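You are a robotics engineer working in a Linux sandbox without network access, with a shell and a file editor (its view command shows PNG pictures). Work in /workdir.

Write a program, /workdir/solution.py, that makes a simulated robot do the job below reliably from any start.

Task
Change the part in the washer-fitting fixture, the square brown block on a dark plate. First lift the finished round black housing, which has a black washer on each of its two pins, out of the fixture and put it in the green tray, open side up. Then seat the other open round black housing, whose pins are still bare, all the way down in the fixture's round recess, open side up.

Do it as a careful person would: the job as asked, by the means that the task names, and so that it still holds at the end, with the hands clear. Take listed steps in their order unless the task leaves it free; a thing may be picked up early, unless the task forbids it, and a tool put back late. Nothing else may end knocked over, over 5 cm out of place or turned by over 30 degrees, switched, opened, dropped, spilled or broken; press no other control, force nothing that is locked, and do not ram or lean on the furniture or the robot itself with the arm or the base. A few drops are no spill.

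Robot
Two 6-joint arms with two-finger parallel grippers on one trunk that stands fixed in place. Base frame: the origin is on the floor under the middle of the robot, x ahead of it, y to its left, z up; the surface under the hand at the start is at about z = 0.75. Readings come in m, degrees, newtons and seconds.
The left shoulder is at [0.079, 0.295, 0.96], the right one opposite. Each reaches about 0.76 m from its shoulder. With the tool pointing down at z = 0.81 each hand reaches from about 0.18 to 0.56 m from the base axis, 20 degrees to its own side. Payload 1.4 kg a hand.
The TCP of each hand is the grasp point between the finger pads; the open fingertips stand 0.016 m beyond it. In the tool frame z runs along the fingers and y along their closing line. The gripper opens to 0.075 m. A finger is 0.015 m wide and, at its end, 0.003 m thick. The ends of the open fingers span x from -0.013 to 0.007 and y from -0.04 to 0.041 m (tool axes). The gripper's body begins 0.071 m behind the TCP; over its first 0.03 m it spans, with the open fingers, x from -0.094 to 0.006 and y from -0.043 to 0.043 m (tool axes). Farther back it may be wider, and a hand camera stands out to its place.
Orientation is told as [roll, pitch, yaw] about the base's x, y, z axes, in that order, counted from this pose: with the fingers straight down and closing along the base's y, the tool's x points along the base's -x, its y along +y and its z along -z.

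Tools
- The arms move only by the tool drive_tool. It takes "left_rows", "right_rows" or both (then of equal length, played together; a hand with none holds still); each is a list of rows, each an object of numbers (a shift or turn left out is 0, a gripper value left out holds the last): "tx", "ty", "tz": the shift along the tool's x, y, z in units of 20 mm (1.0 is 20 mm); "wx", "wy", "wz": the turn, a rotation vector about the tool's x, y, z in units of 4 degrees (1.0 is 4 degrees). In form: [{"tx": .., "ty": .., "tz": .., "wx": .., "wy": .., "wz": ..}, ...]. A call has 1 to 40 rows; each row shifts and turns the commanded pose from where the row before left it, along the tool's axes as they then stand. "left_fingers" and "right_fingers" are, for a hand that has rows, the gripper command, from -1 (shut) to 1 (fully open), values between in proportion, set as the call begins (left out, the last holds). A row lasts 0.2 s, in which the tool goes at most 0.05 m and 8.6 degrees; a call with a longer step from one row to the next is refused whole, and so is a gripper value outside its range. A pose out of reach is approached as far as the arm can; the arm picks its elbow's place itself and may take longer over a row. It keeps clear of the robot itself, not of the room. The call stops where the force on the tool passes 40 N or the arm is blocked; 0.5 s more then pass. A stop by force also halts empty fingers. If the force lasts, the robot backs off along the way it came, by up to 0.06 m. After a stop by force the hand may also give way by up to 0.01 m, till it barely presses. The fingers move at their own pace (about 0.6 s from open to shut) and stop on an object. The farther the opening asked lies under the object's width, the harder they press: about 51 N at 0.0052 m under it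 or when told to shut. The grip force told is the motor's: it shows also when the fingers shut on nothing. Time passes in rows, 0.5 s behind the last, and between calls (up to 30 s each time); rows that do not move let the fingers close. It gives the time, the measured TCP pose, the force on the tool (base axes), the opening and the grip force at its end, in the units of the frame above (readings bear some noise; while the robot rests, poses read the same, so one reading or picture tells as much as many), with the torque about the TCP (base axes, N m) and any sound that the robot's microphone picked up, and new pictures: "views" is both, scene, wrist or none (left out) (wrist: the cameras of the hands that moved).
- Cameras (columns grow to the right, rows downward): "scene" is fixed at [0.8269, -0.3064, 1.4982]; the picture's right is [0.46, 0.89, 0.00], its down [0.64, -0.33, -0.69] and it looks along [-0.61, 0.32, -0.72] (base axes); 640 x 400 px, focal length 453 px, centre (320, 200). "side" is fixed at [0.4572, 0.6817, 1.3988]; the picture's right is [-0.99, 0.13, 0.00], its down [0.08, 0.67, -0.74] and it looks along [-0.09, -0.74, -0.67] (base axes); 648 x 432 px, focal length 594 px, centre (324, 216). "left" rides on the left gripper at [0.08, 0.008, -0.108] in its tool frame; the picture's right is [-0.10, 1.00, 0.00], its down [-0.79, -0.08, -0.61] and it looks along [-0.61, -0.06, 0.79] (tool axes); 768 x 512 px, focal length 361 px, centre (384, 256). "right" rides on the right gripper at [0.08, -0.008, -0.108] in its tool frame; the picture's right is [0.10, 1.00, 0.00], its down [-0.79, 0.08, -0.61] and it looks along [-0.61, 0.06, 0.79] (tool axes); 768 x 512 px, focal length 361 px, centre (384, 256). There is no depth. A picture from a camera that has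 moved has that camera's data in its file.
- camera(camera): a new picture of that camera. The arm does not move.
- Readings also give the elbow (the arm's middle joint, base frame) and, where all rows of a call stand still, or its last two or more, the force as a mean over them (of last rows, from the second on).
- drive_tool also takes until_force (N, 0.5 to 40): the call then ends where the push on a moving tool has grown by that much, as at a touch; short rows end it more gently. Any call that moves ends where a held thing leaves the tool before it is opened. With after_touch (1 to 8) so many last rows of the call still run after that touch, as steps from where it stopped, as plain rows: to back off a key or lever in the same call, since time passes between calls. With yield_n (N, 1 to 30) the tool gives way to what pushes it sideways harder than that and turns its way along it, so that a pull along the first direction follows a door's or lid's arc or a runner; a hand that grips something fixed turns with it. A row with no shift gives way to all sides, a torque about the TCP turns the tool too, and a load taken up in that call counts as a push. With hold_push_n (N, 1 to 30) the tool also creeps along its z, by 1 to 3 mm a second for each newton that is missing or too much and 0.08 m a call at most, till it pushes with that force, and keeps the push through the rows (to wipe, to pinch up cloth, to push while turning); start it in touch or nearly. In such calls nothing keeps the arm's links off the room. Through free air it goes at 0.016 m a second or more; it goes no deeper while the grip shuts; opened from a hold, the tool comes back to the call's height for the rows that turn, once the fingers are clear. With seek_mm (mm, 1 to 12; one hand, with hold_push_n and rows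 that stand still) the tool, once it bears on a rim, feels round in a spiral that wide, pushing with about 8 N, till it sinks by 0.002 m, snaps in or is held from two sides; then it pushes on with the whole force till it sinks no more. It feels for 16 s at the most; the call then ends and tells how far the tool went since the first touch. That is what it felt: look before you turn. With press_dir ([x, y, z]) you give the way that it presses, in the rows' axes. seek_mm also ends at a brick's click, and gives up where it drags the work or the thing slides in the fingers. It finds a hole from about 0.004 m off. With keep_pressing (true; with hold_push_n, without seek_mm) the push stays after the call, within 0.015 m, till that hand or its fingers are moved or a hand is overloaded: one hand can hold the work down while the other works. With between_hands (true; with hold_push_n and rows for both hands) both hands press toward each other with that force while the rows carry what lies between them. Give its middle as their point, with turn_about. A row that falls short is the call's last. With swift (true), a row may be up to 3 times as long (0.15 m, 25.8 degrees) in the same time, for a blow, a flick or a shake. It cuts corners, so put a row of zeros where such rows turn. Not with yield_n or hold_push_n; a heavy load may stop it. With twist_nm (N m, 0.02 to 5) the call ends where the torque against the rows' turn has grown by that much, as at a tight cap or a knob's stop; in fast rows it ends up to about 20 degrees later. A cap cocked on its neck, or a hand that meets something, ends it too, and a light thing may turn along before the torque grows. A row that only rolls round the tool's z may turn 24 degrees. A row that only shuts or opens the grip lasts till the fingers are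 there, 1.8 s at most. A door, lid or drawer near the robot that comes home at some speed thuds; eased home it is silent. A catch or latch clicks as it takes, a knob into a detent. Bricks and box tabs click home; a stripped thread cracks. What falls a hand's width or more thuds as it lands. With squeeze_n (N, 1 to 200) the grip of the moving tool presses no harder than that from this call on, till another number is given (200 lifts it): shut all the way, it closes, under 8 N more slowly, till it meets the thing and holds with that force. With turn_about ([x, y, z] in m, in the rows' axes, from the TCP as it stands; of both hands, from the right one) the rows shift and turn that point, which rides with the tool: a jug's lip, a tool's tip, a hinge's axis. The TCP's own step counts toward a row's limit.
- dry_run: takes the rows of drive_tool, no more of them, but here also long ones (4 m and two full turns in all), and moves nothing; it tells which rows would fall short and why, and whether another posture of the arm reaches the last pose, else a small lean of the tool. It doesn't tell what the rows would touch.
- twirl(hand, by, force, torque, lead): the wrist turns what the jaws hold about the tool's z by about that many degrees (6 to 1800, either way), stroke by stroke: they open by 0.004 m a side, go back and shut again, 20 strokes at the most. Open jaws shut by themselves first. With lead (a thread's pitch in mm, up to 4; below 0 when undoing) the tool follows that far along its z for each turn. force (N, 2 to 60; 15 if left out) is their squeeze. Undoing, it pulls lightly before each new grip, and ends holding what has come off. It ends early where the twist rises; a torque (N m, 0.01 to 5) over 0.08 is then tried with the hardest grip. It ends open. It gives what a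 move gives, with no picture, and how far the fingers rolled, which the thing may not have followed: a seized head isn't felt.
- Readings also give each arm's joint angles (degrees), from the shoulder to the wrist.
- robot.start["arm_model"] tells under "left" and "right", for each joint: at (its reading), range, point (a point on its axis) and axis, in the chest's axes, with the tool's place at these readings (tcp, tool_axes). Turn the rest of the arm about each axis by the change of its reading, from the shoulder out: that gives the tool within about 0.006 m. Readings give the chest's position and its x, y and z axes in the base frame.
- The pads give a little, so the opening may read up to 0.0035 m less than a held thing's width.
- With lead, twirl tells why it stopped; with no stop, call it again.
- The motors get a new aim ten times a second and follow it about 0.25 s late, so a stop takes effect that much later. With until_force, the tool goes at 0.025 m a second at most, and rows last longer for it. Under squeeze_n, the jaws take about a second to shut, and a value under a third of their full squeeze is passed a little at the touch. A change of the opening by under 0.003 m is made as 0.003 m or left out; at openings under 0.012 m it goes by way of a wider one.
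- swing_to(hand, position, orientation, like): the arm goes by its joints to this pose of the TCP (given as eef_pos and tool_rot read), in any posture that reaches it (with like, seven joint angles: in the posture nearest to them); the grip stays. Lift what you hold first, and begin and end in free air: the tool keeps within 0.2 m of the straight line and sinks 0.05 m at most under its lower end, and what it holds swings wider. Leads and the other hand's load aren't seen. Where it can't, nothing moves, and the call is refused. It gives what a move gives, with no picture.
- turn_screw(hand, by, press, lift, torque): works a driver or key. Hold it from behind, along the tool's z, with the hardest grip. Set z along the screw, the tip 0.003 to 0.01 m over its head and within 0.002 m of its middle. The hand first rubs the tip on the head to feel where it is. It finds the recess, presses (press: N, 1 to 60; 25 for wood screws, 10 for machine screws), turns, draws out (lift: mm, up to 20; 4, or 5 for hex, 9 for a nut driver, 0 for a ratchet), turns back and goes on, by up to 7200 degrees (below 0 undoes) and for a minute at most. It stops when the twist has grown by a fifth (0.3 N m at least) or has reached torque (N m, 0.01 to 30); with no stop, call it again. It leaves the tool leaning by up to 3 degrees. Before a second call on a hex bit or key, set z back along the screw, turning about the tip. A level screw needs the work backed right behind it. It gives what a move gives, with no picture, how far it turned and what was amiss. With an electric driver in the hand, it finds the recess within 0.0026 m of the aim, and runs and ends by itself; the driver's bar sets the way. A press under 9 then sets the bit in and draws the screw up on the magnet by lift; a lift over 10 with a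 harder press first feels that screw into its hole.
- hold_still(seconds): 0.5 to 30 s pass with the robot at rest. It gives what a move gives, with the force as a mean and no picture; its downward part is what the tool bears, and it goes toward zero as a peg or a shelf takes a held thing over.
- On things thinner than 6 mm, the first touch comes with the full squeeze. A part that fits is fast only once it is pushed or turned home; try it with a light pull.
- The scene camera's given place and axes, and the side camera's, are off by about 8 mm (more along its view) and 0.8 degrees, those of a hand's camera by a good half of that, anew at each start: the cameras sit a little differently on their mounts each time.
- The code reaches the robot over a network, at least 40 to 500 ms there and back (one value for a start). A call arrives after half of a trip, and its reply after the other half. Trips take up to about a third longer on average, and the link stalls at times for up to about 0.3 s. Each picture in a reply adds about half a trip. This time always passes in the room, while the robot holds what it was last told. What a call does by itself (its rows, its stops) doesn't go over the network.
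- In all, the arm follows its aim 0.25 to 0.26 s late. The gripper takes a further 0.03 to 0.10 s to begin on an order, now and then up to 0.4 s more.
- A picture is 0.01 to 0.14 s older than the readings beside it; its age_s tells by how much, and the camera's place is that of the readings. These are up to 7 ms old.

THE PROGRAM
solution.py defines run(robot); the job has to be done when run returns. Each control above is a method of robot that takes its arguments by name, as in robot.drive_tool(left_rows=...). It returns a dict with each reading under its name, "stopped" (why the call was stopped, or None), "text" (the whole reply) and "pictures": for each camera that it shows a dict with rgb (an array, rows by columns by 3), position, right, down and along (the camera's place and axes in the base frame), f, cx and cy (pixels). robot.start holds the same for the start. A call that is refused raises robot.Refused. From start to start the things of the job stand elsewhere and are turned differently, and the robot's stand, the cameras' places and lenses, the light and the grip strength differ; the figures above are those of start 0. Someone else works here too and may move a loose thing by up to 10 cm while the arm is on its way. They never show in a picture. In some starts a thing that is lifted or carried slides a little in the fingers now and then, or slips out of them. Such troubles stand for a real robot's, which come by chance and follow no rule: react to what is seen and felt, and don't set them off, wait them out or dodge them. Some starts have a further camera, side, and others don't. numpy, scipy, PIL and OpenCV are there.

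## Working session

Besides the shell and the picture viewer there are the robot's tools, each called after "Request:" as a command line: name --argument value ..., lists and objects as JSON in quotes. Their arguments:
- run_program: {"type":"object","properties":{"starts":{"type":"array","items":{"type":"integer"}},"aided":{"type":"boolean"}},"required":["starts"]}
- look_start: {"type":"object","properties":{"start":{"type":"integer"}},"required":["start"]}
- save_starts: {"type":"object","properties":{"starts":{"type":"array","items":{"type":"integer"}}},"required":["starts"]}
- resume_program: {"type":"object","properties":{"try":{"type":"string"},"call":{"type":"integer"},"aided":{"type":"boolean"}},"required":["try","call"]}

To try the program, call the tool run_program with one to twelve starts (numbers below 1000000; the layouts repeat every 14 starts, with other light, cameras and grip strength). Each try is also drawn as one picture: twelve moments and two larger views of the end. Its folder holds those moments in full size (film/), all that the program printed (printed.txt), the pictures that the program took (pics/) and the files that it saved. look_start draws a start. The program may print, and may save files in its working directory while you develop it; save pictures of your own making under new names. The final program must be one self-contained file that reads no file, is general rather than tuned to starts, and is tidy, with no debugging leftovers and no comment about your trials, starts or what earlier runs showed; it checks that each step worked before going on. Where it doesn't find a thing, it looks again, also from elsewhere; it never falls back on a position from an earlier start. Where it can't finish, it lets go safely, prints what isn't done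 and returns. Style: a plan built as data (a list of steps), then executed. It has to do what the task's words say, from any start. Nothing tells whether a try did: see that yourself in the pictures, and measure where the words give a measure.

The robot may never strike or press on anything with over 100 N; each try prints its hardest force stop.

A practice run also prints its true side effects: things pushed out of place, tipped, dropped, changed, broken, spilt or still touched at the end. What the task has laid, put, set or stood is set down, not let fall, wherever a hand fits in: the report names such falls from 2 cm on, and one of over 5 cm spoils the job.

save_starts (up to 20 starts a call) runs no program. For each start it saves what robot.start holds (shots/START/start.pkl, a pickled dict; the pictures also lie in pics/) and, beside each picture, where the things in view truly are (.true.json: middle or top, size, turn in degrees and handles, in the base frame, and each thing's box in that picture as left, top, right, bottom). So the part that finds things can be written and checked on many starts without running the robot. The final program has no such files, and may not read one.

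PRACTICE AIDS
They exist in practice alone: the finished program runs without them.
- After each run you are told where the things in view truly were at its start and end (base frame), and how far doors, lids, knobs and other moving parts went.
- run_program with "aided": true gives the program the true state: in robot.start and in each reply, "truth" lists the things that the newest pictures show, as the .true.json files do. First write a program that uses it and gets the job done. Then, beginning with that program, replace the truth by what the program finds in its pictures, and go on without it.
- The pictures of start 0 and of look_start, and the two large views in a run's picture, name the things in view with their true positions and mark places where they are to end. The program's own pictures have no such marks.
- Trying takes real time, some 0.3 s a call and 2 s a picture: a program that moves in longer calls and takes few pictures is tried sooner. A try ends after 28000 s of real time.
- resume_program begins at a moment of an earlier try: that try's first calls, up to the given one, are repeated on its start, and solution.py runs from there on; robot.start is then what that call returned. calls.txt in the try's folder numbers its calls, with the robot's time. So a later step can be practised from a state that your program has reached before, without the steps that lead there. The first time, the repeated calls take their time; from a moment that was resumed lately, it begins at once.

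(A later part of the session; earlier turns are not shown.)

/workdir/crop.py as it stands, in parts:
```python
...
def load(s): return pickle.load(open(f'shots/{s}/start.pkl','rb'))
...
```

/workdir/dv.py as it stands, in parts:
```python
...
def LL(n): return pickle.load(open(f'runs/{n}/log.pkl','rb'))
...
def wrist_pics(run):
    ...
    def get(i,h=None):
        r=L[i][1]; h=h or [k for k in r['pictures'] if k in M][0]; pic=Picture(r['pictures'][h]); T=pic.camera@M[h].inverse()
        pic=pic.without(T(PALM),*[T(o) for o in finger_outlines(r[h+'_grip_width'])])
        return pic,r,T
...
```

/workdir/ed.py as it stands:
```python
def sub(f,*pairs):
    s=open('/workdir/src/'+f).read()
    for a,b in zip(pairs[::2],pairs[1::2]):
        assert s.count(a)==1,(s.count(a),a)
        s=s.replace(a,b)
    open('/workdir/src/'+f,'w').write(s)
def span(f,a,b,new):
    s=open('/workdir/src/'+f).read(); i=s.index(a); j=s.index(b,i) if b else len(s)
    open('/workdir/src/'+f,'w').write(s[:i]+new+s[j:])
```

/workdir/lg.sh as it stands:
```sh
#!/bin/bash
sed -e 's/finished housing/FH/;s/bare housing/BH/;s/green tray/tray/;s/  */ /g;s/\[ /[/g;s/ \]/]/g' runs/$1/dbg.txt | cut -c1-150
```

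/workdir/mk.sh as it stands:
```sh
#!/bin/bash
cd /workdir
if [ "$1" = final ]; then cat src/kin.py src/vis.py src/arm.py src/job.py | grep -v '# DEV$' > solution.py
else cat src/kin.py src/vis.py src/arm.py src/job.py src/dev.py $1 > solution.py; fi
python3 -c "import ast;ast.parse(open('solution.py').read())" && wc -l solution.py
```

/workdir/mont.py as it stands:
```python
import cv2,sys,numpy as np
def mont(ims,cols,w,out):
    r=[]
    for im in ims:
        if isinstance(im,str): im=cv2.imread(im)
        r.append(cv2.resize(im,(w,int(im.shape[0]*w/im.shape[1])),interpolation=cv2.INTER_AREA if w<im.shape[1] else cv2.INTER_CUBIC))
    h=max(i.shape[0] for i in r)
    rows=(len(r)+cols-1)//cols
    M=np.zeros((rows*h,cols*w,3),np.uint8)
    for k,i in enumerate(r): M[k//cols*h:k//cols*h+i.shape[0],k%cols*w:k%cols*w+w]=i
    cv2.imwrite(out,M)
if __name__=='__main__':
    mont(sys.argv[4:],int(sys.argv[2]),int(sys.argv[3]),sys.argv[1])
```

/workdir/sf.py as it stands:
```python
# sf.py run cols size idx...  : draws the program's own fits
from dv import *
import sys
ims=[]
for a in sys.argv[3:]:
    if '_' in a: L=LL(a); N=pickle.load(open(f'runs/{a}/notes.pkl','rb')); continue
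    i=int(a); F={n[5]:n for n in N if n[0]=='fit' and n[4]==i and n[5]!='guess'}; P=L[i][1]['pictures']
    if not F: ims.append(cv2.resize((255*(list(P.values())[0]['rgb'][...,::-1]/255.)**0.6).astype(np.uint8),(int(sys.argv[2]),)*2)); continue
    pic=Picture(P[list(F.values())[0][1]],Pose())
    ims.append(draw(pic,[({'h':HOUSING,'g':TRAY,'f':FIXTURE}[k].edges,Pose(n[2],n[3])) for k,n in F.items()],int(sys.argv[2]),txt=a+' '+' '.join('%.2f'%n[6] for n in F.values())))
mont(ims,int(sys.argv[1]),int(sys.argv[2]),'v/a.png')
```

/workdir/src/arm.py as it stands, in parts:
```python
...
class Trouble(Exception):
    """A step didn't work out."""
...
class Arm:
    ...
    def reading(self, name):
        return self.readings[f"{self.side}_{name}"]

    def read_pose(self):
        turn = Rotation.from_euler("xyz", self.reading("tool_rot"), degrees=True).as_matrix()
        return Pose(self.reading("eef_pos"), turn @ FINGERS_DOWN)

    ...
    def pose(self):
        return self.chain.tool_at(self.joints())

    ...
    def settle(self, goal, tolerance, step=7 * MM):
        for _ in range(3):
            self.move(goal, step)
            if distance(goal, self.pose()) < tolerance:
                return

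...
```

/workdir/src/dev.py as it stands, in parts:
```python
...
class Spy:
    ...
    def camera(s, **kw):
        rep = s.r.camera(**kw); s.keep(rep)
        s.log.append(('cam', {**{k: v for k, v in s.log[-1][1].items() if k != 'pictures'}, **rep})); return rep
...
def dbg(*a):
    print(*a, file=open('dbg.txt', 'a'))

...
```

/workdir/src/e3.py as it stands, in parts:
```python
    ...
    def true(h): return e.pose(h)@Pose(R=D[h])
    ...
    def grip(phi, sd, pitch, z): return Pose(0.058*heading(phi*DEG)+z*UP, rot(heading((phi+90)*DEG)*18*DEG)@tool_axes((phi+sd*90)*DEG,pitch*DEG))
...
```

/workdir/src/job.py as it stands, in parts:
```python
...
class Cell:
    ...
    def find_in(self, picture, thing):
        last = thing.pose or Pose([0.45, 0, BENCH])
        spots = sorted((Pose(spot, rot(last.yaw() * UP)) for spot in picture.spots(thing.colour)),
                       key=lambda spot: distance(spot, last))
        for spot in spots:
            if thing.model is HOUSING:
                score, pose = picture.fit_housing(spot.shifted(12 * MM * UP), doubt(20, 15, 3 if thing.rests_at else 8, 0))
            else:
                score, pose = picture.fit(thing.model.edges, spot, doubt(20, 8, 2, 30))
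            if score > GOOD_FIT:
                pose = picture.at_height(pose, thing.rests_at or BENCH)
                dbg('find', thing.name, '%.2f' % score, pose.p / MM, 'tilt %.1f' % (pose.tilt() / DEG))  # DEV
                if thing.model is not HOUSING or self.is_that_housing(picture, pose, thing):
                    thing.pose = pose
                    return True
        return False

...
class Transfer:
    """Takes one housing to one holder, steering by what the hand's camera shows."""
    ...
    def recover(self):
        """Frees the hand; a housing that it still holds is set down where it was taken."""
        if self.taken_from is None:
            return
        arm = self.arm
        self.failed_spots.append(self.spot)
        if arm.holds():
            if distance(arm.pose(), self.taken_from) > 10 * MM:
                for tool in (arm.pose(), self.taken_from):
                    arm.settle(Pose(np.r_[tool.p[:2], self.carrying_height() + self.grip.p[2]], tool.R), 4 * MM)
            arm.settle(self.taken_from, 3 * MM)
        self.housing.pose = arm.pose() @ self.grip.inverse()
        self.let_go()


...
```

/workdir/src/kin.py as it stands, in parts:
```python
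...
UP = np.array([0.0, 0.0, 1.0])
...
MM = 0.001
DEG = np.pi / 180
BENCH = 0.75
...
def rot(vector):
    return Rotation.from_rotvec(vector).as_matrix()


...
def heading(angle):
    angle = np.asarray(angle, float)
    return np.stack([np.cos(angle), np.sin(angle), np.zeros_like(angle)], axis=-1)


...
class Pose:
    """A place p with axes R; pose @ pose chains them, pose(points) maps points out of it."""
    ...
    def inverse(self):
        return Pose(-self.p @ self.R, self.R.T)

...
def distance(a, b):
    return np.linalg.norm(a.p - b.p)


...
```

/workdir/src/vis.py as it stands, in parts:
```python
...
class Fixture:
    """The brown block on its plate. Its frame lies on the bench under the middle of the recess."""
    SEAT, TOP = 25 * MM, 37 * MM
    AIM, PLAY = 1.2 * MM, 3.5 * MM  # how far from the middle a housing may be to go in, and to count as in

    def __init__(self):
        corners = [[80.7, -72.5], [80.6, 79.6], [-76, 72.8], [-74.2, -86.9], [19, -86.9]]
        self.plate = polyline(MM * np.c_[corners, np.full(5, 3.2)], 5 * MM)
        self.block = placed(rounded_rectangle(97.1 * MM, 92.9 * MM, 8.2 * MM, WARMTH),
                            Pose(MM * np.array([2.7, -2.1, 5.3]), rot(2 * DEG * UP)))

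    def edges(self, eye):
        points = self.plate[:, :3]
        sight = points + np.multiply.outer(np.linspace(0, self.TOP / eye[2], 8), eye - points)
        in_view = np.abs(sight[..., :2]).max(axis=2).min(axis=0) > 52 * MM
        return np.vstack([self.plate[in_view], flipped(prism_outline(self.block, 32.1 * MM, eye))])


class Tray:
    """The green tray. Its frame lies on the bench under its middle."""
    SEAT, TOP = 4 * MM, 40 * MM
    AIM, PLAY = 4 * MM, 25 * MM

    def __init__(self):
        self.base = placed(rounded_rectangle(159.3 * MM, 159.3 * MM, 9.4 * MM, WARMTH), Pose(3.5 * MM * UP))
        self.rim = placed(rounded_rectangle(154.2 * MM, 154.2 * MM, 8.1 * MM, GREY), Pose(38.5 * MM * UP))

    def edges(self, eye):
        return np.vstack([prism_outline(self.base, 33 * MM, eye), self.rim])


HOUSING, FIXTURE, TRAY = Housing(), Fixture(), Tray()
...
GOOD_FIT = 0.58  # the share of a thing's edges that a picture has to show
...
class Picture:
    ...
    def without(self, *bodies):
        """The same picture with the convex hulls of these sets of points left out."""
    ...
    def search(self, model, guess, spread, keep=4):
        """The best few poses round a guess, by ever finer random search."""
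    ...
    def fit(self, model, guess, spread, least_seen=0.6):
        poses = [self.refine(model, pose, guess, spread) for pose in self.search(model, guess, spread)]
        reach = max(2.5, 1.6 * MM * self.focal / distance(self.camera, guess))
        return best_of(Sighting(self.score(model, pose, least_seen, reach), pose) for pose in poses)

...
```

```bash
cd /workdir && cat > sm.py <<'E'
import sys,glob,re,numpy as np
for pat in sys.argv[1:]:
  for d in sorted(glob.glob(f'runs/{pat}_start*')):
    T=open(d+'/dbg.txt').read().split('\n'); sc={}; ph=''; F={}; G={}; n={}; W=[]
    who='F'
    for l in T:
        if l.startswith('--'): ph=l[3:]
        m=re.match(r'see (\w+).*? (\d\.\d\d)',l)
        if m:
            k=m[1][:3]; sc[k]=min(sc.get(k,1),float(m[2]))
            if k in('fin','bar'):
                who=k[0].upper()
                if ph in('lift','lower','carry'):
                    g=re.search(r' r (\S+) z (\S+) phi (\S+) lean (\S+) pitch (\S+)',l); G.setdefault(who,[]).append([float(x) for x in g.groups()])
        m=re.match(r'calibrate (\S+)',l)
        if m: sc['cal']=min(sc.get('cal',1),float(m[1]))
        m=re.search(r'F \[(.*?)\] w (\S+)',l)
        if m:
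            f=np.array(eval(m[1])); F[who+ph[:3]]=max(F.get(who+ph[:3],0),f[2])
            if ph=='take': W.append(round(float(m[2])*1000,1))
    print(d[9:].ljust(9),' '.join('%s%.2f'%x for x in sorted(sc.items())),'w',W,'|',' '.join('%s n%d phi%d pit%d dz%.0f dp%.0f'%(k,len(g),g[0][2],g[0][4],np.ptp(np.array(g)[:,1]),np.ptp(np.array(g)[:,4])) for k,g in G.items()),'|',{k:int(v) for k,v in F.items() if v>7},sum('TROUBLE' in l for l in T))
E
python3 sm.py 011 012
```

```text
start0    bar0.85 cal0.78 fin0.77 fix0.83 gre0.68 w [3.6, 3.7] | F n5 phi-51 pit-3 dz0 dp0 B n4 phi-129 pit-2 dz0 dp2 | {} 0
start10   bar0.81 cal0.84 fin0.74 fix0.88 gre0.74 w [3.6, 3.6] | F n5 phi-50 pit-10 dz1 dp0 B n7 phi-39 pit-3 dz1 dp0 | {'Frea': 10} 4
start3    bar0.75 cal0.80 fin0.75 fix0.76 gre0.71 w [3.4, 4.0] | F n5 phi-52 pit-12 dz1 dp0 B n7 phi-40 pit-12 dz0 dp0 | {} 0
start4    bar0.83 cal0.80 fin0.71 fix0.95 gre0.73 w [3.7, 3.5] | F n5 phi-50 pit-4 dz0 dp0 B n7 phi-39 pit-12 dz0 dp0 | {} 0
start6    bar0.82 cal0.80 fin0.75 fix0.91 gre0.68 w [3.4, 3.5] | F n5 phi-51 pit-11 dz0 dp0 B n4 phi-49 pit-13 dz5 dp1 | {} 0
start7    bar0.76 cal0.75 fin0.72 fix0.86 gre0.75 w [3.6, 4.2] | F n5 phi-50 pit-4 dz1 dp0 B n5 phi-48 pit3 dz0 dp0 | {} 1
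start8    bar0.13 cal0.76 fin0.74 fix0.73 gre0.73 w [3.7, 3.6] | F n5 phi-49 pit-13 dz0 dp0 B n7 phi87 pit-28 dz0 dp0 | {} 1
start9    bar0.76 cal0.80 fin0.75 fix0.92 gre0.66 w [3.6, 3.9] | F n5 phi-52 pit-12 dz0 dp0 B n7 phi-48 pit3 dz0 dp0 | {'Brea': 9} 2
start11   bar0.79 cal0.77 fin0.72 fix0.96 gre0.65 w [3.5, 3.5] | F n5 phi-46 pit-12 dz2 dp3 B n4 phi-34 pit-12 dz0 dp0 | {} 0
start12   bar0.80 cal0.80 fin0.75 fix0.78 gre0.70 w [3.2, 3.7] | F n5 phi-46 pit-10 dz1 dp0 B n6 phi-35 pit-12 dz2 dp2 | {} 0
start13   bar0.78 cal0.77 fin0.70 fix0.89 gre0.57 w [3.6, 4.0] | F n11 phi-47 pit-12 dz1 dp0 B n5 phi95 pit5 dz0 dp0 | {} 0
start23   bar0.76 cal0.82 fin0.71 fix0.94 gre0.68 w [3.6, 4.0] | F n5 phi-46 pit-13 dz1 dp0 B n8 phi-40 pit5 dz0 dp3 | {} 0
start24   bar0.84 cal0.83 fin0.77 fix0.89 gre0.75 w [3.6, 3.4] | F n5 phi-46 pit-11 dz1 dp0 B n6 phi-37 pit-4 dz1 dp0 | {} 0
start29   bar0.76 cal0.77 fin0.68 fix0.74 gre0.59 w [3.9, 3.6] | F n5 phi-48 pit-10 dz1 dp0 B n4 phi-43 pit-14 dz0 dp0 | {} 0
start30   bar0.79 cal0.82 fin0.78 fix0.99 gre0.78 w [3.7, 3.5] | F n5 phi-45 pit-12 dz2 dp3 B n7 phi-44 pit-4 dz0 dp1 | {} 1
start33   bar0.83 cal0.81 fin0.75 fix0.92 gre0.62 w [3.5, 3.8] | F n5 phi-45 pit-11 dz0 dp0 B n4 phi-32 pit-20 dz0 dp0 | {} 0
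start42   bar0.81 cal0.83 fin0.76 fix0.91 gre0.76 w [3.5, 4.2] | F n5 phi-41 pit-5 dz0 dp0 B n6 phi95 pit5 dz1 dp0 | {} 0
start45   bar0.81 cal0.78 fin0.75 fix0.88 gre0.67 w [3.8, 3.5] | F n5 phi-46 pit-12 dz0 dp0 B n4 phi-33 pit-12 dz0 dp0 | {} 0
```

```bash
cd /workdir && ./lg.sh 012_start13 | grep -B1 'see tray' | grep -v '^--' | cut -c1-120 | grep -v 'see FH'; for s in 29 33 11; do echo $s; ./lg.sh 012_start$s | grep -B2 'see tray' | grep -v '^--'| grep -v 'see FH\|calib' | cut -c1-110 | sed 's/ t .*//' | paste - -; done; ./lg.sh 011_start6 | grep 'see BH' | tail -6;  ./lg.sh 012_start11 | grep 'see FH' | tail -7
```

```text
calibrate 0.93 [-5.9 -2.9 0.8] [-0.4 0.1 0.5]
see tray 0.85 [14.1 -0.1 -1.1] tilt 1.3 REL [206.5 172.9 31.4] 1.5 TRUE 218 169 low 25 tilt 0
see tray 0.69 [-5.5 -4.6 -3.8] tilt 0.1 REL [7.6 4.3 65.4] 0.4 TRUE 8 5 low 66 tilt 1
see tray 0.64 [-0.7 0.7 -4.4] tilt 0.5 REL [-0.2 -1.3 41.5] 0.4 TRUE 0 0 low 42 tilt 1
see tray 0.57 [-0.2 0.7 -4.5] tilt 1.0 REL [0.5 -2.1 10.5] 0.8 TRUE 1 0 low 11 tilt 1
see tray 0.68 [-0.2 -0.2 -3.5] tilt 0.2 REL [1.9 -0.8 63.] 0.1 TRUE 2 0 low 63 tilt 1
see tray 0.66 [-0. 0.3 -4.4] tilt 0.5 REL [0.3 -1.1 41.8] 0.1 TRUE 1 0 low 42 tilt 1
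see tray 0.58 [-0.3 1.8 -3.9] tilt 1.0 REL [-0.6 -1.3 11.3] 0.2 TRUE 1 1 low 11 tilt 1
see tray 0.71 [-0.4 0.6 -3.5] tilt 0.2 REL [0.4 -0. 63.] 0.5 TRUE 1 1 low 63 tilt 1
see tray 0.65 [0.1 0. -3.9] tilt 0.4 REL [1.7 0. 42.2] 0.2 TRUE 2 1 low 43 tilt 1
see tray 0.60 [0. 0. -4.3] tilt 1.1 REL [-4.1 -1.6 11.] 0.1 TRUE -3 0 low 11 tilt 1
see tray 0.60 [0.2 0.9 -4.8] tilt 0.6 REL [-0.5 -0.6 3.6] 1.6 TRUE 1 1 low 3 tilt 1
see tray 0.94 [1.7 -0.2 0.1] tilt 0.6 REL [-1.7 0.2 3.9] 0.4 TRUE 1 1 low 4 tilt 0
29
 #5 r	see tray 0.82 [10.8 21.8 3.3] tilt 4.0 REL [101.3 236.6 12.6] 4.3 TRUE 108 260 low 25 tilt 0
see tray 0.64 [-0.1 -0.2 -2.9] tilt 0.5 REL [0.4 -1.1 64.8] 0.9 TRUE 1 1 low 64 tilt 1	 #23 r
see tray 0.59 [-0.8 1.6 -3.3] tilt 0.6 REL [-0.7 -0.7 42.5] 0.1 TRUE 1 1 low 43 tilt 0	 #25 r
see tray 0.70 [0.5 -0.1 -4.1] tilt 0.8 REL [-2.1 -0.1 12.5] 0.1 TRUE 0 1 low 13 tilt 0	 #27 r
see tray 0.75 [0.1 -0.5 -4.] tilt 0.8 REL [-0.9 0. 3.2] 0.0 TRUE 1 1 low 4 tilt 1	see tray 0.79 [4. -2. -2.5] tilt 1.2 REL [-4.1 2.1 6.4] 1.2 TRUE 1 2 low 4 tilt 0
33
 #5 r	see tray 0.92 [-5.8 -1. 2.9] tilt 1.7 REL [188.7 141.2 16.5] 2.3 TRUE 188 137 low 25 tilt 0
see tray 0.76 [-6.8 -1.2 -0.6] tilt 0.6 REL [6.2 1.4 58.3] 0.1 TRUE 6 2 low 59 tilt 1	 #23 r
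see tray 0.69 [0.4 0.6 -0.8] tilt 0.8 REL [0.6 -1.4 42.7] 0.2 TRUE 1 0 low 43 tilt 1	 #25 r
see tray 0.62 [-1.4 0.7 -0.4] tilt 0.7 REL [2.5 -2.5 10.5] 0.3 TRUE 2 -1 low 11 tilt 0	 #27 r
see tray 0.67 [1. 1. -1.4] tilt 0.4 REL [0.6 -1.9 3.4] 0.3 TRUE 1 0 low 4 tilt 1	see tray 0.94 [0.9 0.4 -0.1] tilt 0.4 REL [-1. -0.4 4.1] 0.3 TRUE 1 0 low 4 tilt 0
11
 #5 r	see tray 0.95 [-18.9 -2.9 1.4] tilt 7.3 REL [224.4 264.2 56.3] 7.8 TRUE 212 262 low 25 tilt 0
see tray 0.73 [-2.6 -8.1 -1.2] tilt 0.8 REL [-0.9 5.2 57.4] 1.7 TRUE 0 7 low 57 tilt 1	 #21 r
see tray 0.72 [0.2 0.7 -1.4] tilt 0.7 REL [-0.5 -2.4 40.5] 0.6 TRUE 0 -1 low 41 tilt 0	 #23 r
see tray 0.65 [0.3 -0.5 -1.7] tilt 1.3 REL [0.3 -1.1 10.7] 1.0 TRUE 0 0 low 10 tilt 1	 #25 r
see tray 0.68 [0.3 0.5 -2.4] tilt 1.3 REL [0.6 -2.3 2.9] 0.2 TRUE 1 -1 low 4 tilt 0	see tray 0.94 [1.5 0.9 -0.4] tilt 1.0 REL [-1.6 -0.9 4.4] 0.3 TRUE 1 -1 low 4 tilt 0
see BH 0.86 [-2.2 2.6 -0.2] z -1.2 tilt 0.6 r 60.5 z 34.5 phi -50 lean 24.0 pitch -11.8 TRUE -166 293 low 0 tilt 0
see BH 0.86 [-0.4 1.4 -0.4] z 56.3 tilt 1.2 r 59.1 z 34.9 phi -49 lean 23.6 pitch -13.2 TRUE -164 294 low 56 tilt 1
see BH 0.85 [1.5 0.8 -6.6] z 51.0 tilt 2.1 r 61.7 z 40.1 phi -51 lean 24.9 pitch -12.6 TRUE -3 4 low 44 tilt 2
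see BH 0.85 [0.2 0.1 -0.] z 45.0 tilt 0.2 r 61.9 z 40.2 phi -51 lean 24.8 pitch -12.6 TRUE 0 -1 low 40 tilt 1
see BH 0.85 [0. 0. 0.1] z 29.0 tilt 0.7 r 61.8 z 40.2 phi -51 lean 24.7 pitch -12.6 TRUE 1 -1 low 25 tilt 0
see BH 0.82 [1. 3.1 0.9] z 29.9 tilt 0.9 r 68.6 z 114.0 phi -123 lean 0.5 pitch -18.8 TRUE 0 0 low 25 tilt 0
see FH 0.77 [-0. -0.3 -1.] z 23.5 tilt 0.5 r 58.8 z 34.7 phi -47 lean 23.4 pitch -11.7 TRUE 212 262 low 25 tilt 0
see FH 0.80 [2. -0.7 -0.4] z 63.4 tilt 1.0 r 59.1 z 34.2 phi -46 lean 24.1 pitch -12.9 TRUE 213 261 low 62 tilt 1
see FH 0.78 [-2.4 -0.6 -2.] z 56.2 tilt 2.2 r 59.9 z 36.4 phi -45 lean 23.9 pitch -15.1 TRUE 0 7 low 57 tilt 1
see FH 0.78 [-0. 0.1 -0.1] z 39.0 tilt 1.1 r 60.0 z 36.5 phi -45 lean 23.9 pitch -15.1 TRUE 0 -1 low 41 tilt 0
see FH 0.72 [-0.1 -0.2 -0.2] z 9.0 tilt 0.2 r 60.0 z 36.5 phi -45 lean 24.1 pitch -15.3 TRUE 0 0 low 10 tilt 1
see FH 0.74 [-0.1 -0.1 0.3] z 0.5 tilt 1.4 r 59.8 z 36.4 phi -45 lean 23.8 pitch -15.5 TRUE 1 -1 low 4 tilt 0
see FH 0.73 [-0.3 1. 4.7] z 5.2 tilt 1.1 r 36.7 z 140.3 phi -164 lean 0.6 pitch -11.5 TRUE 1 -1 low 4 tilt 0
```

```bash
cd /workdir && cat > t24.py <<'E'
from dv import *
import glob,sys
from multiprocessing import Pool
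def job(d):
    run=d[5:]; N=pickle.load(open(d+'/notes.pkl','rb')); L=LL(run); get=wrist_pics(run); out=[]; rng=np.random.default_rng(1)
    idx=sorted({n[4] for n in N if n[0]=='fit' and n[5] in 'gf'})
    for i in idx:
        F={n[5]:n for n in N if n[0]=='fit' and n[4]==i}
        if 'h' not in F: continue
        pic,r,T=get(i); k='g' if 'g' in F else 'f'; M=TRAY if k=='g' else FIXTURE
        if r[F['h'][1]+'_grip_width']>0.02: continue
        P=lambda k: pic.camera@Pose(F[k][2],F[k][3])
        pic=pic.without(P('h')(HOUSING.hull)); true=P(k)
        for t in range(5):
            g=true@Pose(heading(rng.uniform(0,7))*rng.uniform(.04,.1),rot(UP*rng.normal()*3*DEG))
            s,p=pic.fit(M.edges,g,F['guess'][6],0.2)
            out.append((k,run,i,F[k][6],s,distance(p,true)*1000,distance(p,g)*1000))
    return out
if __name__=='__main__':
    R=sum(Pool(4).map(job,sorted(glob.glob('runs/012_start*'))),[])
    for k in 'gf':
        bad=sorted([r for r in R if r[0]==k and r[5]>10],key=lambda r:-r[4]); print(k,len(bad),np.percentile([b[4]*100 for b in bad],[50,90,97,100]))
        for b in bad[:8]: print('  ',b[1:3],np.array(b[3:])*[100,100,1,1])
E
nproc; time python3 t24.py; python3 sf.py 3 440 012_start13 23 25 27 012_start29 22 24 012_start33 26
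```

```text
2
g 230 [ 0.   5.7 14.7 40.5]
   ('012_start13', 39) [60.4 40.5 39.5 19.6]
   ('012_start45', 26) [83.8 18.  96.4  6.7]
   ('012_start29', 28) [74.8 17.8 66.2 10.7]
   ('012_start30', 26) [81.  16.1 94.8  9.4]
   ('012_start42', 29) [83.3 15.9 62.3  8.8]
   ('012_start24', 27) [80.1 15.6 64.6  8. ]
   ('012_start33', 28) [66.9 15.6 82.3 10.8]
   ('012_start13', 37) [59.8 14.6 61.5  0.7]
f 220 [ 0.  30.8 52.2 63.5]
   ('012_start33', 51) [95.9 63.5 61.2 28.2]
   ('012_start33', 51) [95.9 62.7 61.3 17.6]
   ('012_start11', 52) [96.4 55.6 69.9 12.7]
   ('012_start12', 54) [94.6 53.2 73.5 13.6]
   ('012_start12', 50) [94.2 53.2 55.5 23.5]
   ('012_start12', 50) [94.2 53.2 55.4 26.1]
   ('012_start33', 55) [92.3 52.9 74.2  8.5]
   ('012_start45', 48) [87.6 51.6 55.6 26.2]
real	1m40.448s
user	3m2.053s
sys	0m14.629s
Traceback (most recent call last):
  File "/workdir/sf.py", line 8, in <module>
    if not F: ims.append(cv2.resize((255*(list(P.values())[0]['rgb'][...,::-1]/255.)**0.6).astype(np.uint8),(int(sys.argv[2]),)*2)); continue
                                          ~~~~~~~~~~~~~~~~^^^
IndexError: list index out of range
```

View /workdir/v/a.png

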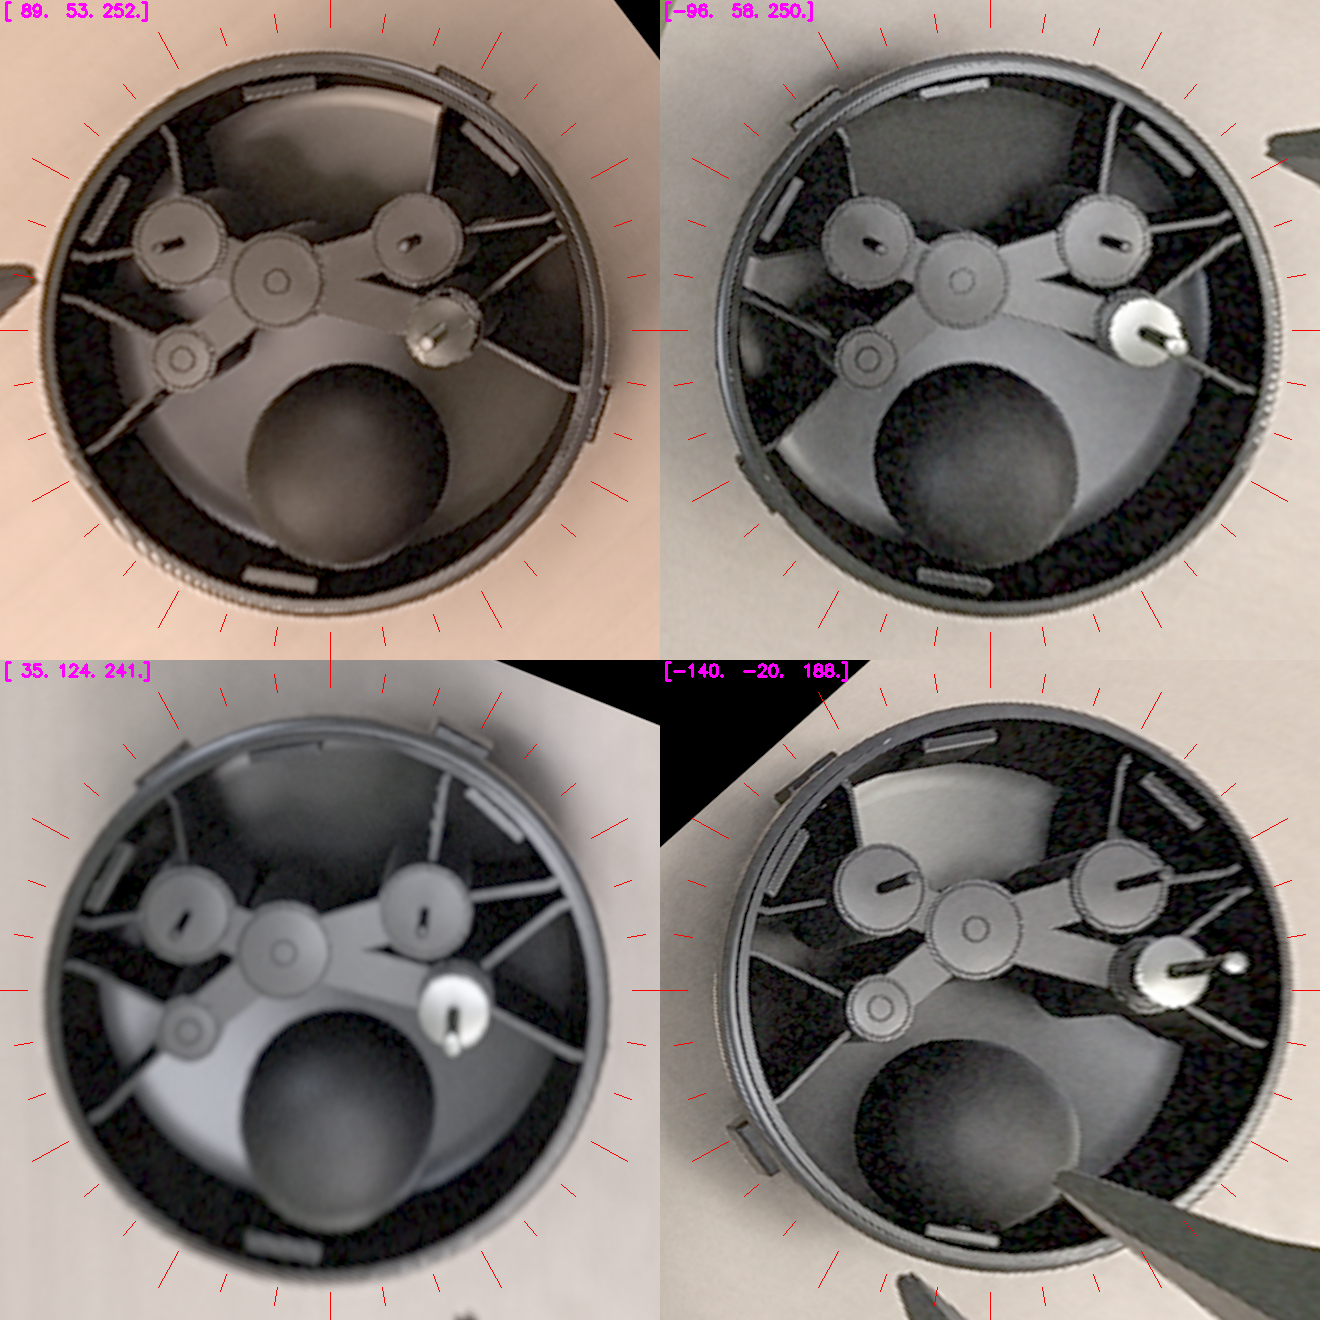

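```bash
cd /workdir && python3 - <<'E'
from ed import *
sub('vis.py','''to go in, and to count as in
''','''to go in, and to count as in
    CLOSE_FIT = 0.6  # the share of its edges that has to show beside a housing
''','''    AIM, PLAY = 4 * MM, 25 * MM
''','''    AIM, PLAY = 4 * MM, 25 * MM
    CLOSE_FIT = 0.43
''')
sub('job.py','''        if score > GOOD_FIT:
            self.holder.pose = pose
        return score > GOOD_FIT
''','''        if score > self.holder.model.CLOSE_FIT:
            self.holder.pose = pose
        return score > self.holder.model.CLOSE_FIT
''','''            arm.settle(self.taken_from, 3 * MM)
        self.housing.pose = arm.pose() @ self.grip.inverse()
''','''            arm.settle(self.taken_from, 3 * MM)
        last = arm.pose() @ self.grip.inverse()
        self.housing.pose = Pose(np.r_[last.p[:2], BENCH + 12 * MM], last.R)
''')
E
cat > src/e6.py <<'E'

_carry = Transfer.carry
def carry(self):
    if getattr(self, 'dropped', False): return _carry(self)
    self.dropped = True
    rng = np.random.default_rng(int(abs(self.arm.reading('eef_pos')[0]) * 1e4))
    f = rng.uniform(0.05, 1.0)
    arm = self.arm; old = arm.drive
    def drive(poses, opening=None):
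        arm.drive = old
        old(poses[:max(1, int(f * len(poses)))])
        old([arm.aim] * 2, 20 * MM); old([arm.aim] * 2, 0)
        dbg('DROPPED at %.2f' % f); print('dropped at %.2f' % f)
        arm.aim, arm.aim_is_known = arm.read_pose(), False
        raise Trouble('test drop')
    arm.drive = drive
    _carry(self)
Transfer.carry = carry
E
./mk.sh src/e6.py
```

```text
1057 solution.py
```

Request:
run_program --starts '[50,51,52,53,54,55]' --aided true

```text
start 50: the program ran to its end; ended at 162 s after 117 calls; force stops 0; side effects: none; picture: runs/013_start50/film.png
truly, at the start (base frame, m): fully fitted round housing middle [0.52, -0.031, 0.8], turned -90.0 degrees; pass tray top [0.334, -0.331, 0.754], turned 99.0 degrees; empty round housing middle [0.345, 0.208, 0.775], turned -155.0 degrees; brown nest top [0.52, -0.03, 0.775], turned -90.0 degrees; pass tray middle [0.334, -0.331, 0.77], turned 99.0 degrees; rubber washer middle [0.541, -0.051, 0.81], turned -90.0 degrees; brown nest fixture middle [0.523, -0.034, 0.769], turned -90.0 degrees; rubber washer middle [0.541, -0.001, 0.81], turned -90.0 degrees; housing cover middle [0.595, -0.24, 0.765], turned -90.0 degrees
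truly, at the end (base frame, m): fully fitted round housing middle [0.334, -0.335, 0.779], turned -48.0 degrees; pass tray top [0.334, -0.331, 0.754], turned 99.0 degrees; empty round housing middle [0.521, -0.03, 0.8], turned 141.0 degrees; brown nest top [0.52, -0.03, 0.775], turned -90.0 degrees; rubber washer middle [0.329, -0.3, 0.789], turned -48.0 degrees; rubber washer middle [0.364, -0.337, 0.789], turned -48.0 degrees; pass tray middle [0.334, -0.331, 0.77], turned 99.0 degrees; tablet middle [0.596, 0.346, 0.799], turned -9.0 degrees; housing cover middle [0.595, -0.24, 0.765], turned -90.0 degrees; tablet button middle [0.63, 0.242, 0.761], slid to -0.0 (shut 0.0, open 0.001); brown nest fixture middle [0.523, -0.033, 0.769], turned -90.0 degrees; black box lid middle [0.66, 0.434, 0.806], turned to -0.0 degrees (shut 0.0, open 170.0)
truly, parts that move: tablet button slides from 0 (shut) to 1 (open) mm: -0 at the start, -0 to -0 on the way, -0 at the end; black box lid turns from 0 (shut) to 170 (open) degrees: -0 at the start, -0 to -0 on the way, -0 at the end; green button slides from 0 (shut) to 3 (open) mm: -0 at the start, -0 to -0 on the way, -0 at the end; console power switch turns from 0 (shut) to 50 (open) degrees: 50 at the start, 50 to 50 on the way, 50 at the end; inspect button slides from 0 (shut) to 3 (open) mm: -0 at the start, -0 to -0 on the way, -0 at the end
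dropped at 0.78
Trying to put the finished housing in the green tray: test drop.
dropped at 0.29
Trying to seat the bare housing in the fixture: test drop.
The part is changed.

start 51: the program ran to its end; ended at 197 s after 114 calls; force stops 0; side effects: none; picture: runs/013_start51/film.png
truly, at the start (base frame, m): fully fitted round housing middle [0.57, 0.019, 0.8], turned -90.0 degrees; pass tray top [0.418, -0.224, 0.754], turned 155.0 degrees; empty round housing middle [0.437, 0.261, 0.775], turned -120.0 degrees; brown nest top [0.57, 0.02, 0.775], turned -90.0 degrees; pass tray middle [0.418, -0.224, 0.77], turned 155.0 degrees; rubber washer middle [0.591, -0.001, 0.81], turned -90.0 degrees; brown nest fixture middle [0.573, 0.016, 0.769], turned -90.0 degrees; rubber washer middle [0.591, 0.049, 0.81], turned -90.0 degrees; housing cover middle [0.645, -0.19, 0.765], turned -90.0 degrees
truly, at the end (base frame, m): fully fitted round housing middle [0.417, -0.223, 0.779], turned -32.0 degrees; pass tray top [0.418, -0.224, 0.754], turned 155.0 degrees; empty round housing middle [0.57, 0.019, 0.8], turned -171.0 degrees; brown nest top [0.57, 0.02, 0.775], turned -90.0 degrees; rubber washer middle [0.403, -0.189, 0.789], turned -32.0 degrees; rubber washer middle [0.446, -0.216, 0.789], turned -32.0 degrees; pass tray middle [0.418, -0.224, 0.77], turned 155.0 degrees; tablet middle [0.646, 0.396, 0.799], turned -9.0 degrees; housing cover middle [0.645, -0.19, 0.765], turned -90.0 degrees; tablet button middle [0.68, 0.292, 0.761], slid to -0.0 (shut 0.0, open 0.001)
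truly, parts that move: tablet button slides from 0 (shut) to 1 (open) mm: -0 at the start, -0 to -0 on the way, -0 at the end; console power switch turns from 0 (shut) to 50 (open) degrees: 50 at the start, 50 to 50 on the way, 50 at the end; inspect button slides from 0 (shut) to 3 (open) mm: -0 at the start, -0 to -0 on the way, -0 at the end; black box lid turns from 0 (shut) to 170 (open) degrees: -0 at the start, -0 to -0 on the way, -0 at the end; green button slides from 0 (shut) to 3 (open) mm: -0 at the start, -0 to -0 on the way, -0 at the end
dropped at 0.12
Trying to put the finished housing in the green tray: test drop.
Trying to seat the bare housing in the fixture: the bare housing is no longer where it was.
dropped at 0.77
Trying to seat the bare housing in the fixture: test drop.
The part is changed.

start 52: the program ran to its end; ended at 136 s after 104 calls; force stops 0; side effects: pass tray was pushed out of place; housing is still touched; pass tray is still touched; picture: runs/013_start52/film.png
truly, at the start (base frame, m): fully fitted round housing middle [0.47, 0.069, 0.8], turned -90.0 degrees; pass tray top [0.351, -0.271, 0.754], turned 144.0 degrees; empty round housing middle [0.345, 0.288, 0.775], turned 140.0 degrees; brown nest top [0.47, 0.07, 0.775], turned -90.0 degrees; pass tray middle [0.351, -0.271, 0.77], turned 144.0 degrees; rubber washer middle [0.491, 0.099, 0.81], turned -90.0 degrees; rubber washer middle [0.491, 0.049, 0.81], turned -90.0 degrees; housing cover middle [0.545, -0.14, 0.765], turned -90.0 degrees; brown nest fixture middle [0.473, 0.066, 0.769], turned -90.0 degrees; tablet button middle [0.58, 0.342, 0.761], slid to -0.0 (shut 0.0, open 0.001); tablet middle [0.546, 0.446, 0.799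], turned -9.0 degrees
truly, at the end (base frame, m): fully fitted round housing middle [0.272, -0.351, 0.824], turned -103.0 degrees; pass tray top [0.252, -0.355, 0.789], turned 81.0 degrees; empty round housing middle [0.345, 0.288, 0.775], turned 140.0 degrees; brown nest top [0.47, 0.07, 0.775], turned -90.0 degrees; rubber washer middle [0.296, -0.323, 0.831], turned -103.0 degrees; rubber washer middle [0.286, -0.371, 0.843], turned -103.0 degrees; pass tray middle [0.251, -0.354, 0.805], turned 81.0 degrees; housing cover middle [0.545, -0.14, 0.765], turned -90.0 degrees; tablet middle [0.546, 0.446, 0.799], turned -9.0 degrees; reject tray middle [0.56, -0.595, 0.77], turned -90.0 degrees; tablet button middle [0.58, 0.342, 0.761], slid to -0.0 (shut 0.0, open 0.001); brown nest fixture middle [0.473, 0.066, 0.769], turned -90.0 degrees; black box lid middle [0.61, 0.534, 0.806], turned to -0.0 degrees (shut 0.0, open 170.0); green push-button switch middle [0.651, 0.376, 0.767], turned -23.0 degrees; black accessory box middle [0.61, 0.533, 0.777], turned -99.0 degrees
truly, parts that move: tablet button slides from 0 (shut) to 1 (open) mm: -0 at the start, -0 to -0 on the way, -0 at the end; black box lid turns from 0 (shut) to 170 (open) degrees: -0 at the start, -0 to -0 on the way, -0 at the end; inspect button slides from 0 (shut) to 3 (open) mm: -0 at the start, -0 to -0 on the way, -0 at the end; clear button slides from 0 (shut) to 3 (open) mm: -0 at the start, -0 to -0 on the way, -0 at the end; reset button slides from 0 (shut) to 3 (open) mm: -0 at the start, -0 to -0 on the way, -0 at the end
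dropped at 0.94
Trying to put the finished housing in the green tray: test drop.
Trying to put the finished housing in the green tray: the green tray isn't to be seen.
Trying to put the finished housing in the green tray: row 1 steps farther than a row can; nothing moved.
Trying to put the finished housing in the green tray: row 1 steps farther than a row can; nothing moved.
Trying to put the finished housing in the green tray: row 1 steps farther than a row can; nothing moved.
Trying to put the finished housing in the green tray: row 1 steps farther than a row can; nothing moved.
Trying to put the finished housing in the green tray: row 1 steps farther than a row can; nothing moved.
Not done: put the finished housing in the green tray; look at the empty fixture from close by; seat the bare housing in the fixture.
Trying to take the hands clear: row 1 steps farther than a row can; nothing moved.
Trying to take the hands clear: row 1 steps farther than a row can; nothing moved.
Trying to take the hands clear: row 1 steps farther than a row can; nothing moved.
Trying to take the hands clear: row 1 steps farther than a row can; nothing moved.
Trying to take the hands clear: row 1 steps farther than a row can; nothing moved.
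Trying to take the hands clear: row 1 steps farther than a row can; nothing moved.

start 53: the program ran to its end; ended at 193 s after 125 calls; force stops 0; side effects: none; picture: runs/013_start53/film.png
truly, at the start (base frame, m): fully fitted round housing middle [0.52, -0.031, 0.8], turned -90.0 degrees; pass tray top [0.308, -0.293, 0.754], turned 101.0 degrees; empty round housing middle [0.353, 0.184, 0.775], turned 117.0 degrees; brown nest top [0.52, -0.03, 0.775], turned -90.0 degrees; pass tray middle [0.308, -0.293, 0.77], turned 101.0 degrees; rubber washer middle [0.541, -0.051, 0.81], turned -90.0 degrees; rubber washer middle [0.541, -0.001, 0.81], turned -90.0 degrees; brown nest fixture middle [0.523, -0.034, 0.769], turned -90.0 degrees; housing cover middle [0.595, -0.24, 0.765], turned -90.0 degrees
truly, at the end (base frame, m): fully fitted round housing middle [0.307, -0.292, 0.779], turned -1.0 degrees; pass tray top [0.308, -0.293, 0.754], turned 101.0 degrees; empty round housing middle [0.519, -0.029, 0.8], turned 143.0 degrees; brown nest top [0.52, -0.03, 0.775], turned -90.0 degrees; rubber washer middle [0.278, -0.271, 0.789], turned -1.0 degrees; rubber washer middle [0.329, -0.272, 0.789], turned -1.0 degrees; pass tray middle [0.308, -0.293, 0.77], turned 101.0 degrees; tablet middle [0.596, 0.346, 0.799], turned -9.0 degrees; housing cover middle [0.595, -0.24, 0.765], turned -90.0 degrees; tablet button middle [0.63, 0.242, 0.761], slid to -0.0 (shut 0.0, open 0.001); black box lid middle [0.66, 0.434, 0.806], turned to -0.0 degrees (shut 0.0, open 170.0); black accessory box middle [0.66, 0.433, 0.777], turned -99.0 degrees
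truly, parts that move: tablet button slides from 0 (shut) to 1 (open) mm: -0 at the start, -0 to -0 on the way, -0 at the end; black box lid turns from 0 (shut) to 170 (open) degrees: -0 at the start, -0 to -0 on the way, -0 at the end; inspect button slides from 0 (shut) to 3 (open) mm: -0 at the start, -0 to -0 on the way, -0 at the end; console power switch turns from 0 (shut) to 50 (open) degrees: 50 at the start, 50 to 50 on the way, 50 at the end; green button slides from 0 (shut) to 3 (open) mm: -0 at the start, -0 to -0 on the way, -0 at the end
dropped at 0.12
Trying to put the finished housing in the green tray: test drop.
Trying to seat the bare housing in the fixture: the bare housing is no longer where it was.
dropped at 0.91
Trying to seat the bare housing in the fixture: test drop.
The part is changed.

start 54: the program ran to its end; ended at 225 s after 156 calls; force stops 0; side effects: none; picture: runs/013_start54/film.png
truly, at the start (base frame, m): fully fitted round housing middle [0.52, 0.069, 0.8], turned -90.0 degrees; pass tray top [0.363, -0.175, 0.754], turned 156.0 degrees; empty round housing middle [0.377, 0.256, 0.775], turned 106.0 degrees; brown nest top [0.52, 0.07, 0.775], turned -90.0 degrees; pass tray middle [0.363, -0.175, 0.77], turned 156.0 degrees; rubber washer middle [0.541, 0.099, 0.81], turned -90.0 degrees; rubber washer middle [0.541, 0.049, 0.81], turned -90.0 degrees; brown nest fixture middle [0.523, 0.066, 0.769], turned -90.0 degrees; housing cover middle [0.595, -0.14, 0.765], turned -90.0 degrees; tablet button middle [0.63, 0.342, 0.761], slid to -0.0 (shut 0.0, open 0.001); tablet middle [0.596, 0.446, 0.799], turned -9.0 degrees; green push-button switch middle [0.701, 0.376, 0.767], turned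 -23.0 degrees
truly, at the end (base frame, m): fully fitted round housing middle [0.359, -0.172, 0.779], turned -28.0 degrees; pass tray top [0.359, -0.176, 0.754], turned 156.0 degrees; empty round housing middle [0.522, 0.07, 0.8], turned 37.0 degrees; brown nest top [0.521, 0.071, 0.775], turned -90.0 degrees; rubber washer middle [0.388, -0.163, 0.789], turned -28.0 degrees; rubber washer middle [0.343, -0.14, 0.789], turned -28.0 degrees; pass tray middle [0.359, -0.176, 0.77], turned 156.0 degrees; tablet middle [0.596, 0.446, 0.799], turned -9.0 degrees; tablet button middle [0.63, 0.342, 0.761], slid to -0.0 (shut 0.0, open 0.001); brown nest fixture middle [0.523, 0.067, 0.769], turned -90.0 degrees; housing cover middle [0.595, -0.14, 0.765], turned -90.0 degrees
truly, parts that move: tablet button slides from 0 (shut) to 1 (open) mm: -0 at the start, -0 to -0 on the way, -0 at the end; console power switch turns from 0 (shut) to 50 (open) degrees: 50 at the start, 50 to 50 on the way, 50 at the end; inspect button slides from 0 (shut) to 3 (open) mm: -0 at the start, -0 to -0 on the way, -0 at the end; reset button slides from 0 (shut) to 3 (open) mm: -0 at the start, -0 to -0 on the way, -0 at the end; clear button slides from 0 (shut) to 3 (open) mm: -0 at the start, -0 to -0 on the way, -0 at the end; black box lid turns from 0 (shut) to 170 (open) degrees: -0 at the start, -0 to -0 on the way, -0 at the end; green button slides from 0 (shut) to 3 (open) mm: -0 at the start, -0 to -0 on the way, -0 at the end
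dropped at 0.34
Trying to put the finished housing in the green tray: test drop.
Trying to put the finished housing in the green tray: the fingers don't get astride the wall of the finished housing.
Trying to seat the bare housing in the fixture: the bare housing is no longer where it was.
dropped at 0.85
Trying to seat the bare housing in the fixture: test drop.
The part is changed.

start 55: the program ran to its end; ended at 195 s after 109 calls; force stops 0; side effects: none; picture: runs/013_start55/film.png
truly, at the start (base frame, m): fully fitted round housing middle [0.52, 0.019, 0.8], turned -90.0 degrees; pass tray top [0.302, -0.15, 0.754], turned -177.0 degrees; empty round housing middle [0.331, 0.273, 0.775], turned 8.0 degrees; brown nest top [0.52, 0.02, 0.775], turned -90.0 degrees; pass tray middle [0.302, -0.15, 0.77], turned -177.0 degrees; rubber washer middle [0.541, 0.049, 0.81], turned -90.0 degrees; rubber washer middle [0.541, -0.001, 0.81], turned -90.0 degrees; brown nest fixture middle [0.523, 0.016, 0.769], turned -90.0 degrees; housing cover middle [0.595, -0.19, 0.765], turned -90.0 degrees; tablet button middle [0.63, 0.292, 0.761], slid to -0.0 (shut 0.0, open 0.001); tablet middle [0.596, 0.396, 0.799], turned -9.0 degrees
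truly, at the end (base frame, m): fully fitted round housing middle [0.3, -0.15, 0.779], turned -9.0 degrees; pass tray top [0.299, -0.151, 0.754], turned -176.0 degrees; empty round housing middle [0.52, 0.019, 0.8], turned 30.0 degrees; brown nest top [0.52, 0.02, 0.775], turned -90.0 degrees; rubber washer middle [0.324, -0.132, 0.789], turned -9.0 degrees; rubber washer middle [0.274, -0.125, 0.789], turned -9.0 degrees; pass tray middle [0.299, -0.151, 0.77], turned -176.0 degrees; tablet middle [0.596, 0.396, 0.799], turned -9.0 degrees; housing cover middle [0.595, -0.19, 0.765], turned -90.0 degrees; tablet button middle [0.63, 0.292, 0.761], slid to -0.0 (shut 0.0, open 0.001); black box lid middle [0.66, 0.484, 0.806], turned to -0.0 degrees (shut 0.0, open 170.0)
truly, parts that move: tablet button slides from 0 (shut) to 1 (open) mm: -0 at the start, -0 to -0 on the way, -0 at the end; black box lid turns from 0 (shut) to 170 (open) degrees: -0 at the start, -0 to -0 on the way, -0 at the end; inspect button slides from 0 (shut) to 3 (open) mm: -0 at the start, -0 to -0 on the way, -0 at the end; green button slides from 0 (shut) to 3 (open) mm: -0 at the start, -0 to -0 on the way, -0 at the end
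dropped at 0.43
Trying to put the finished housing in the green tray: test drop.
dropped at 0.63
Trying to seat the bare housing in the fixture: test drop.
The part is changed.
```

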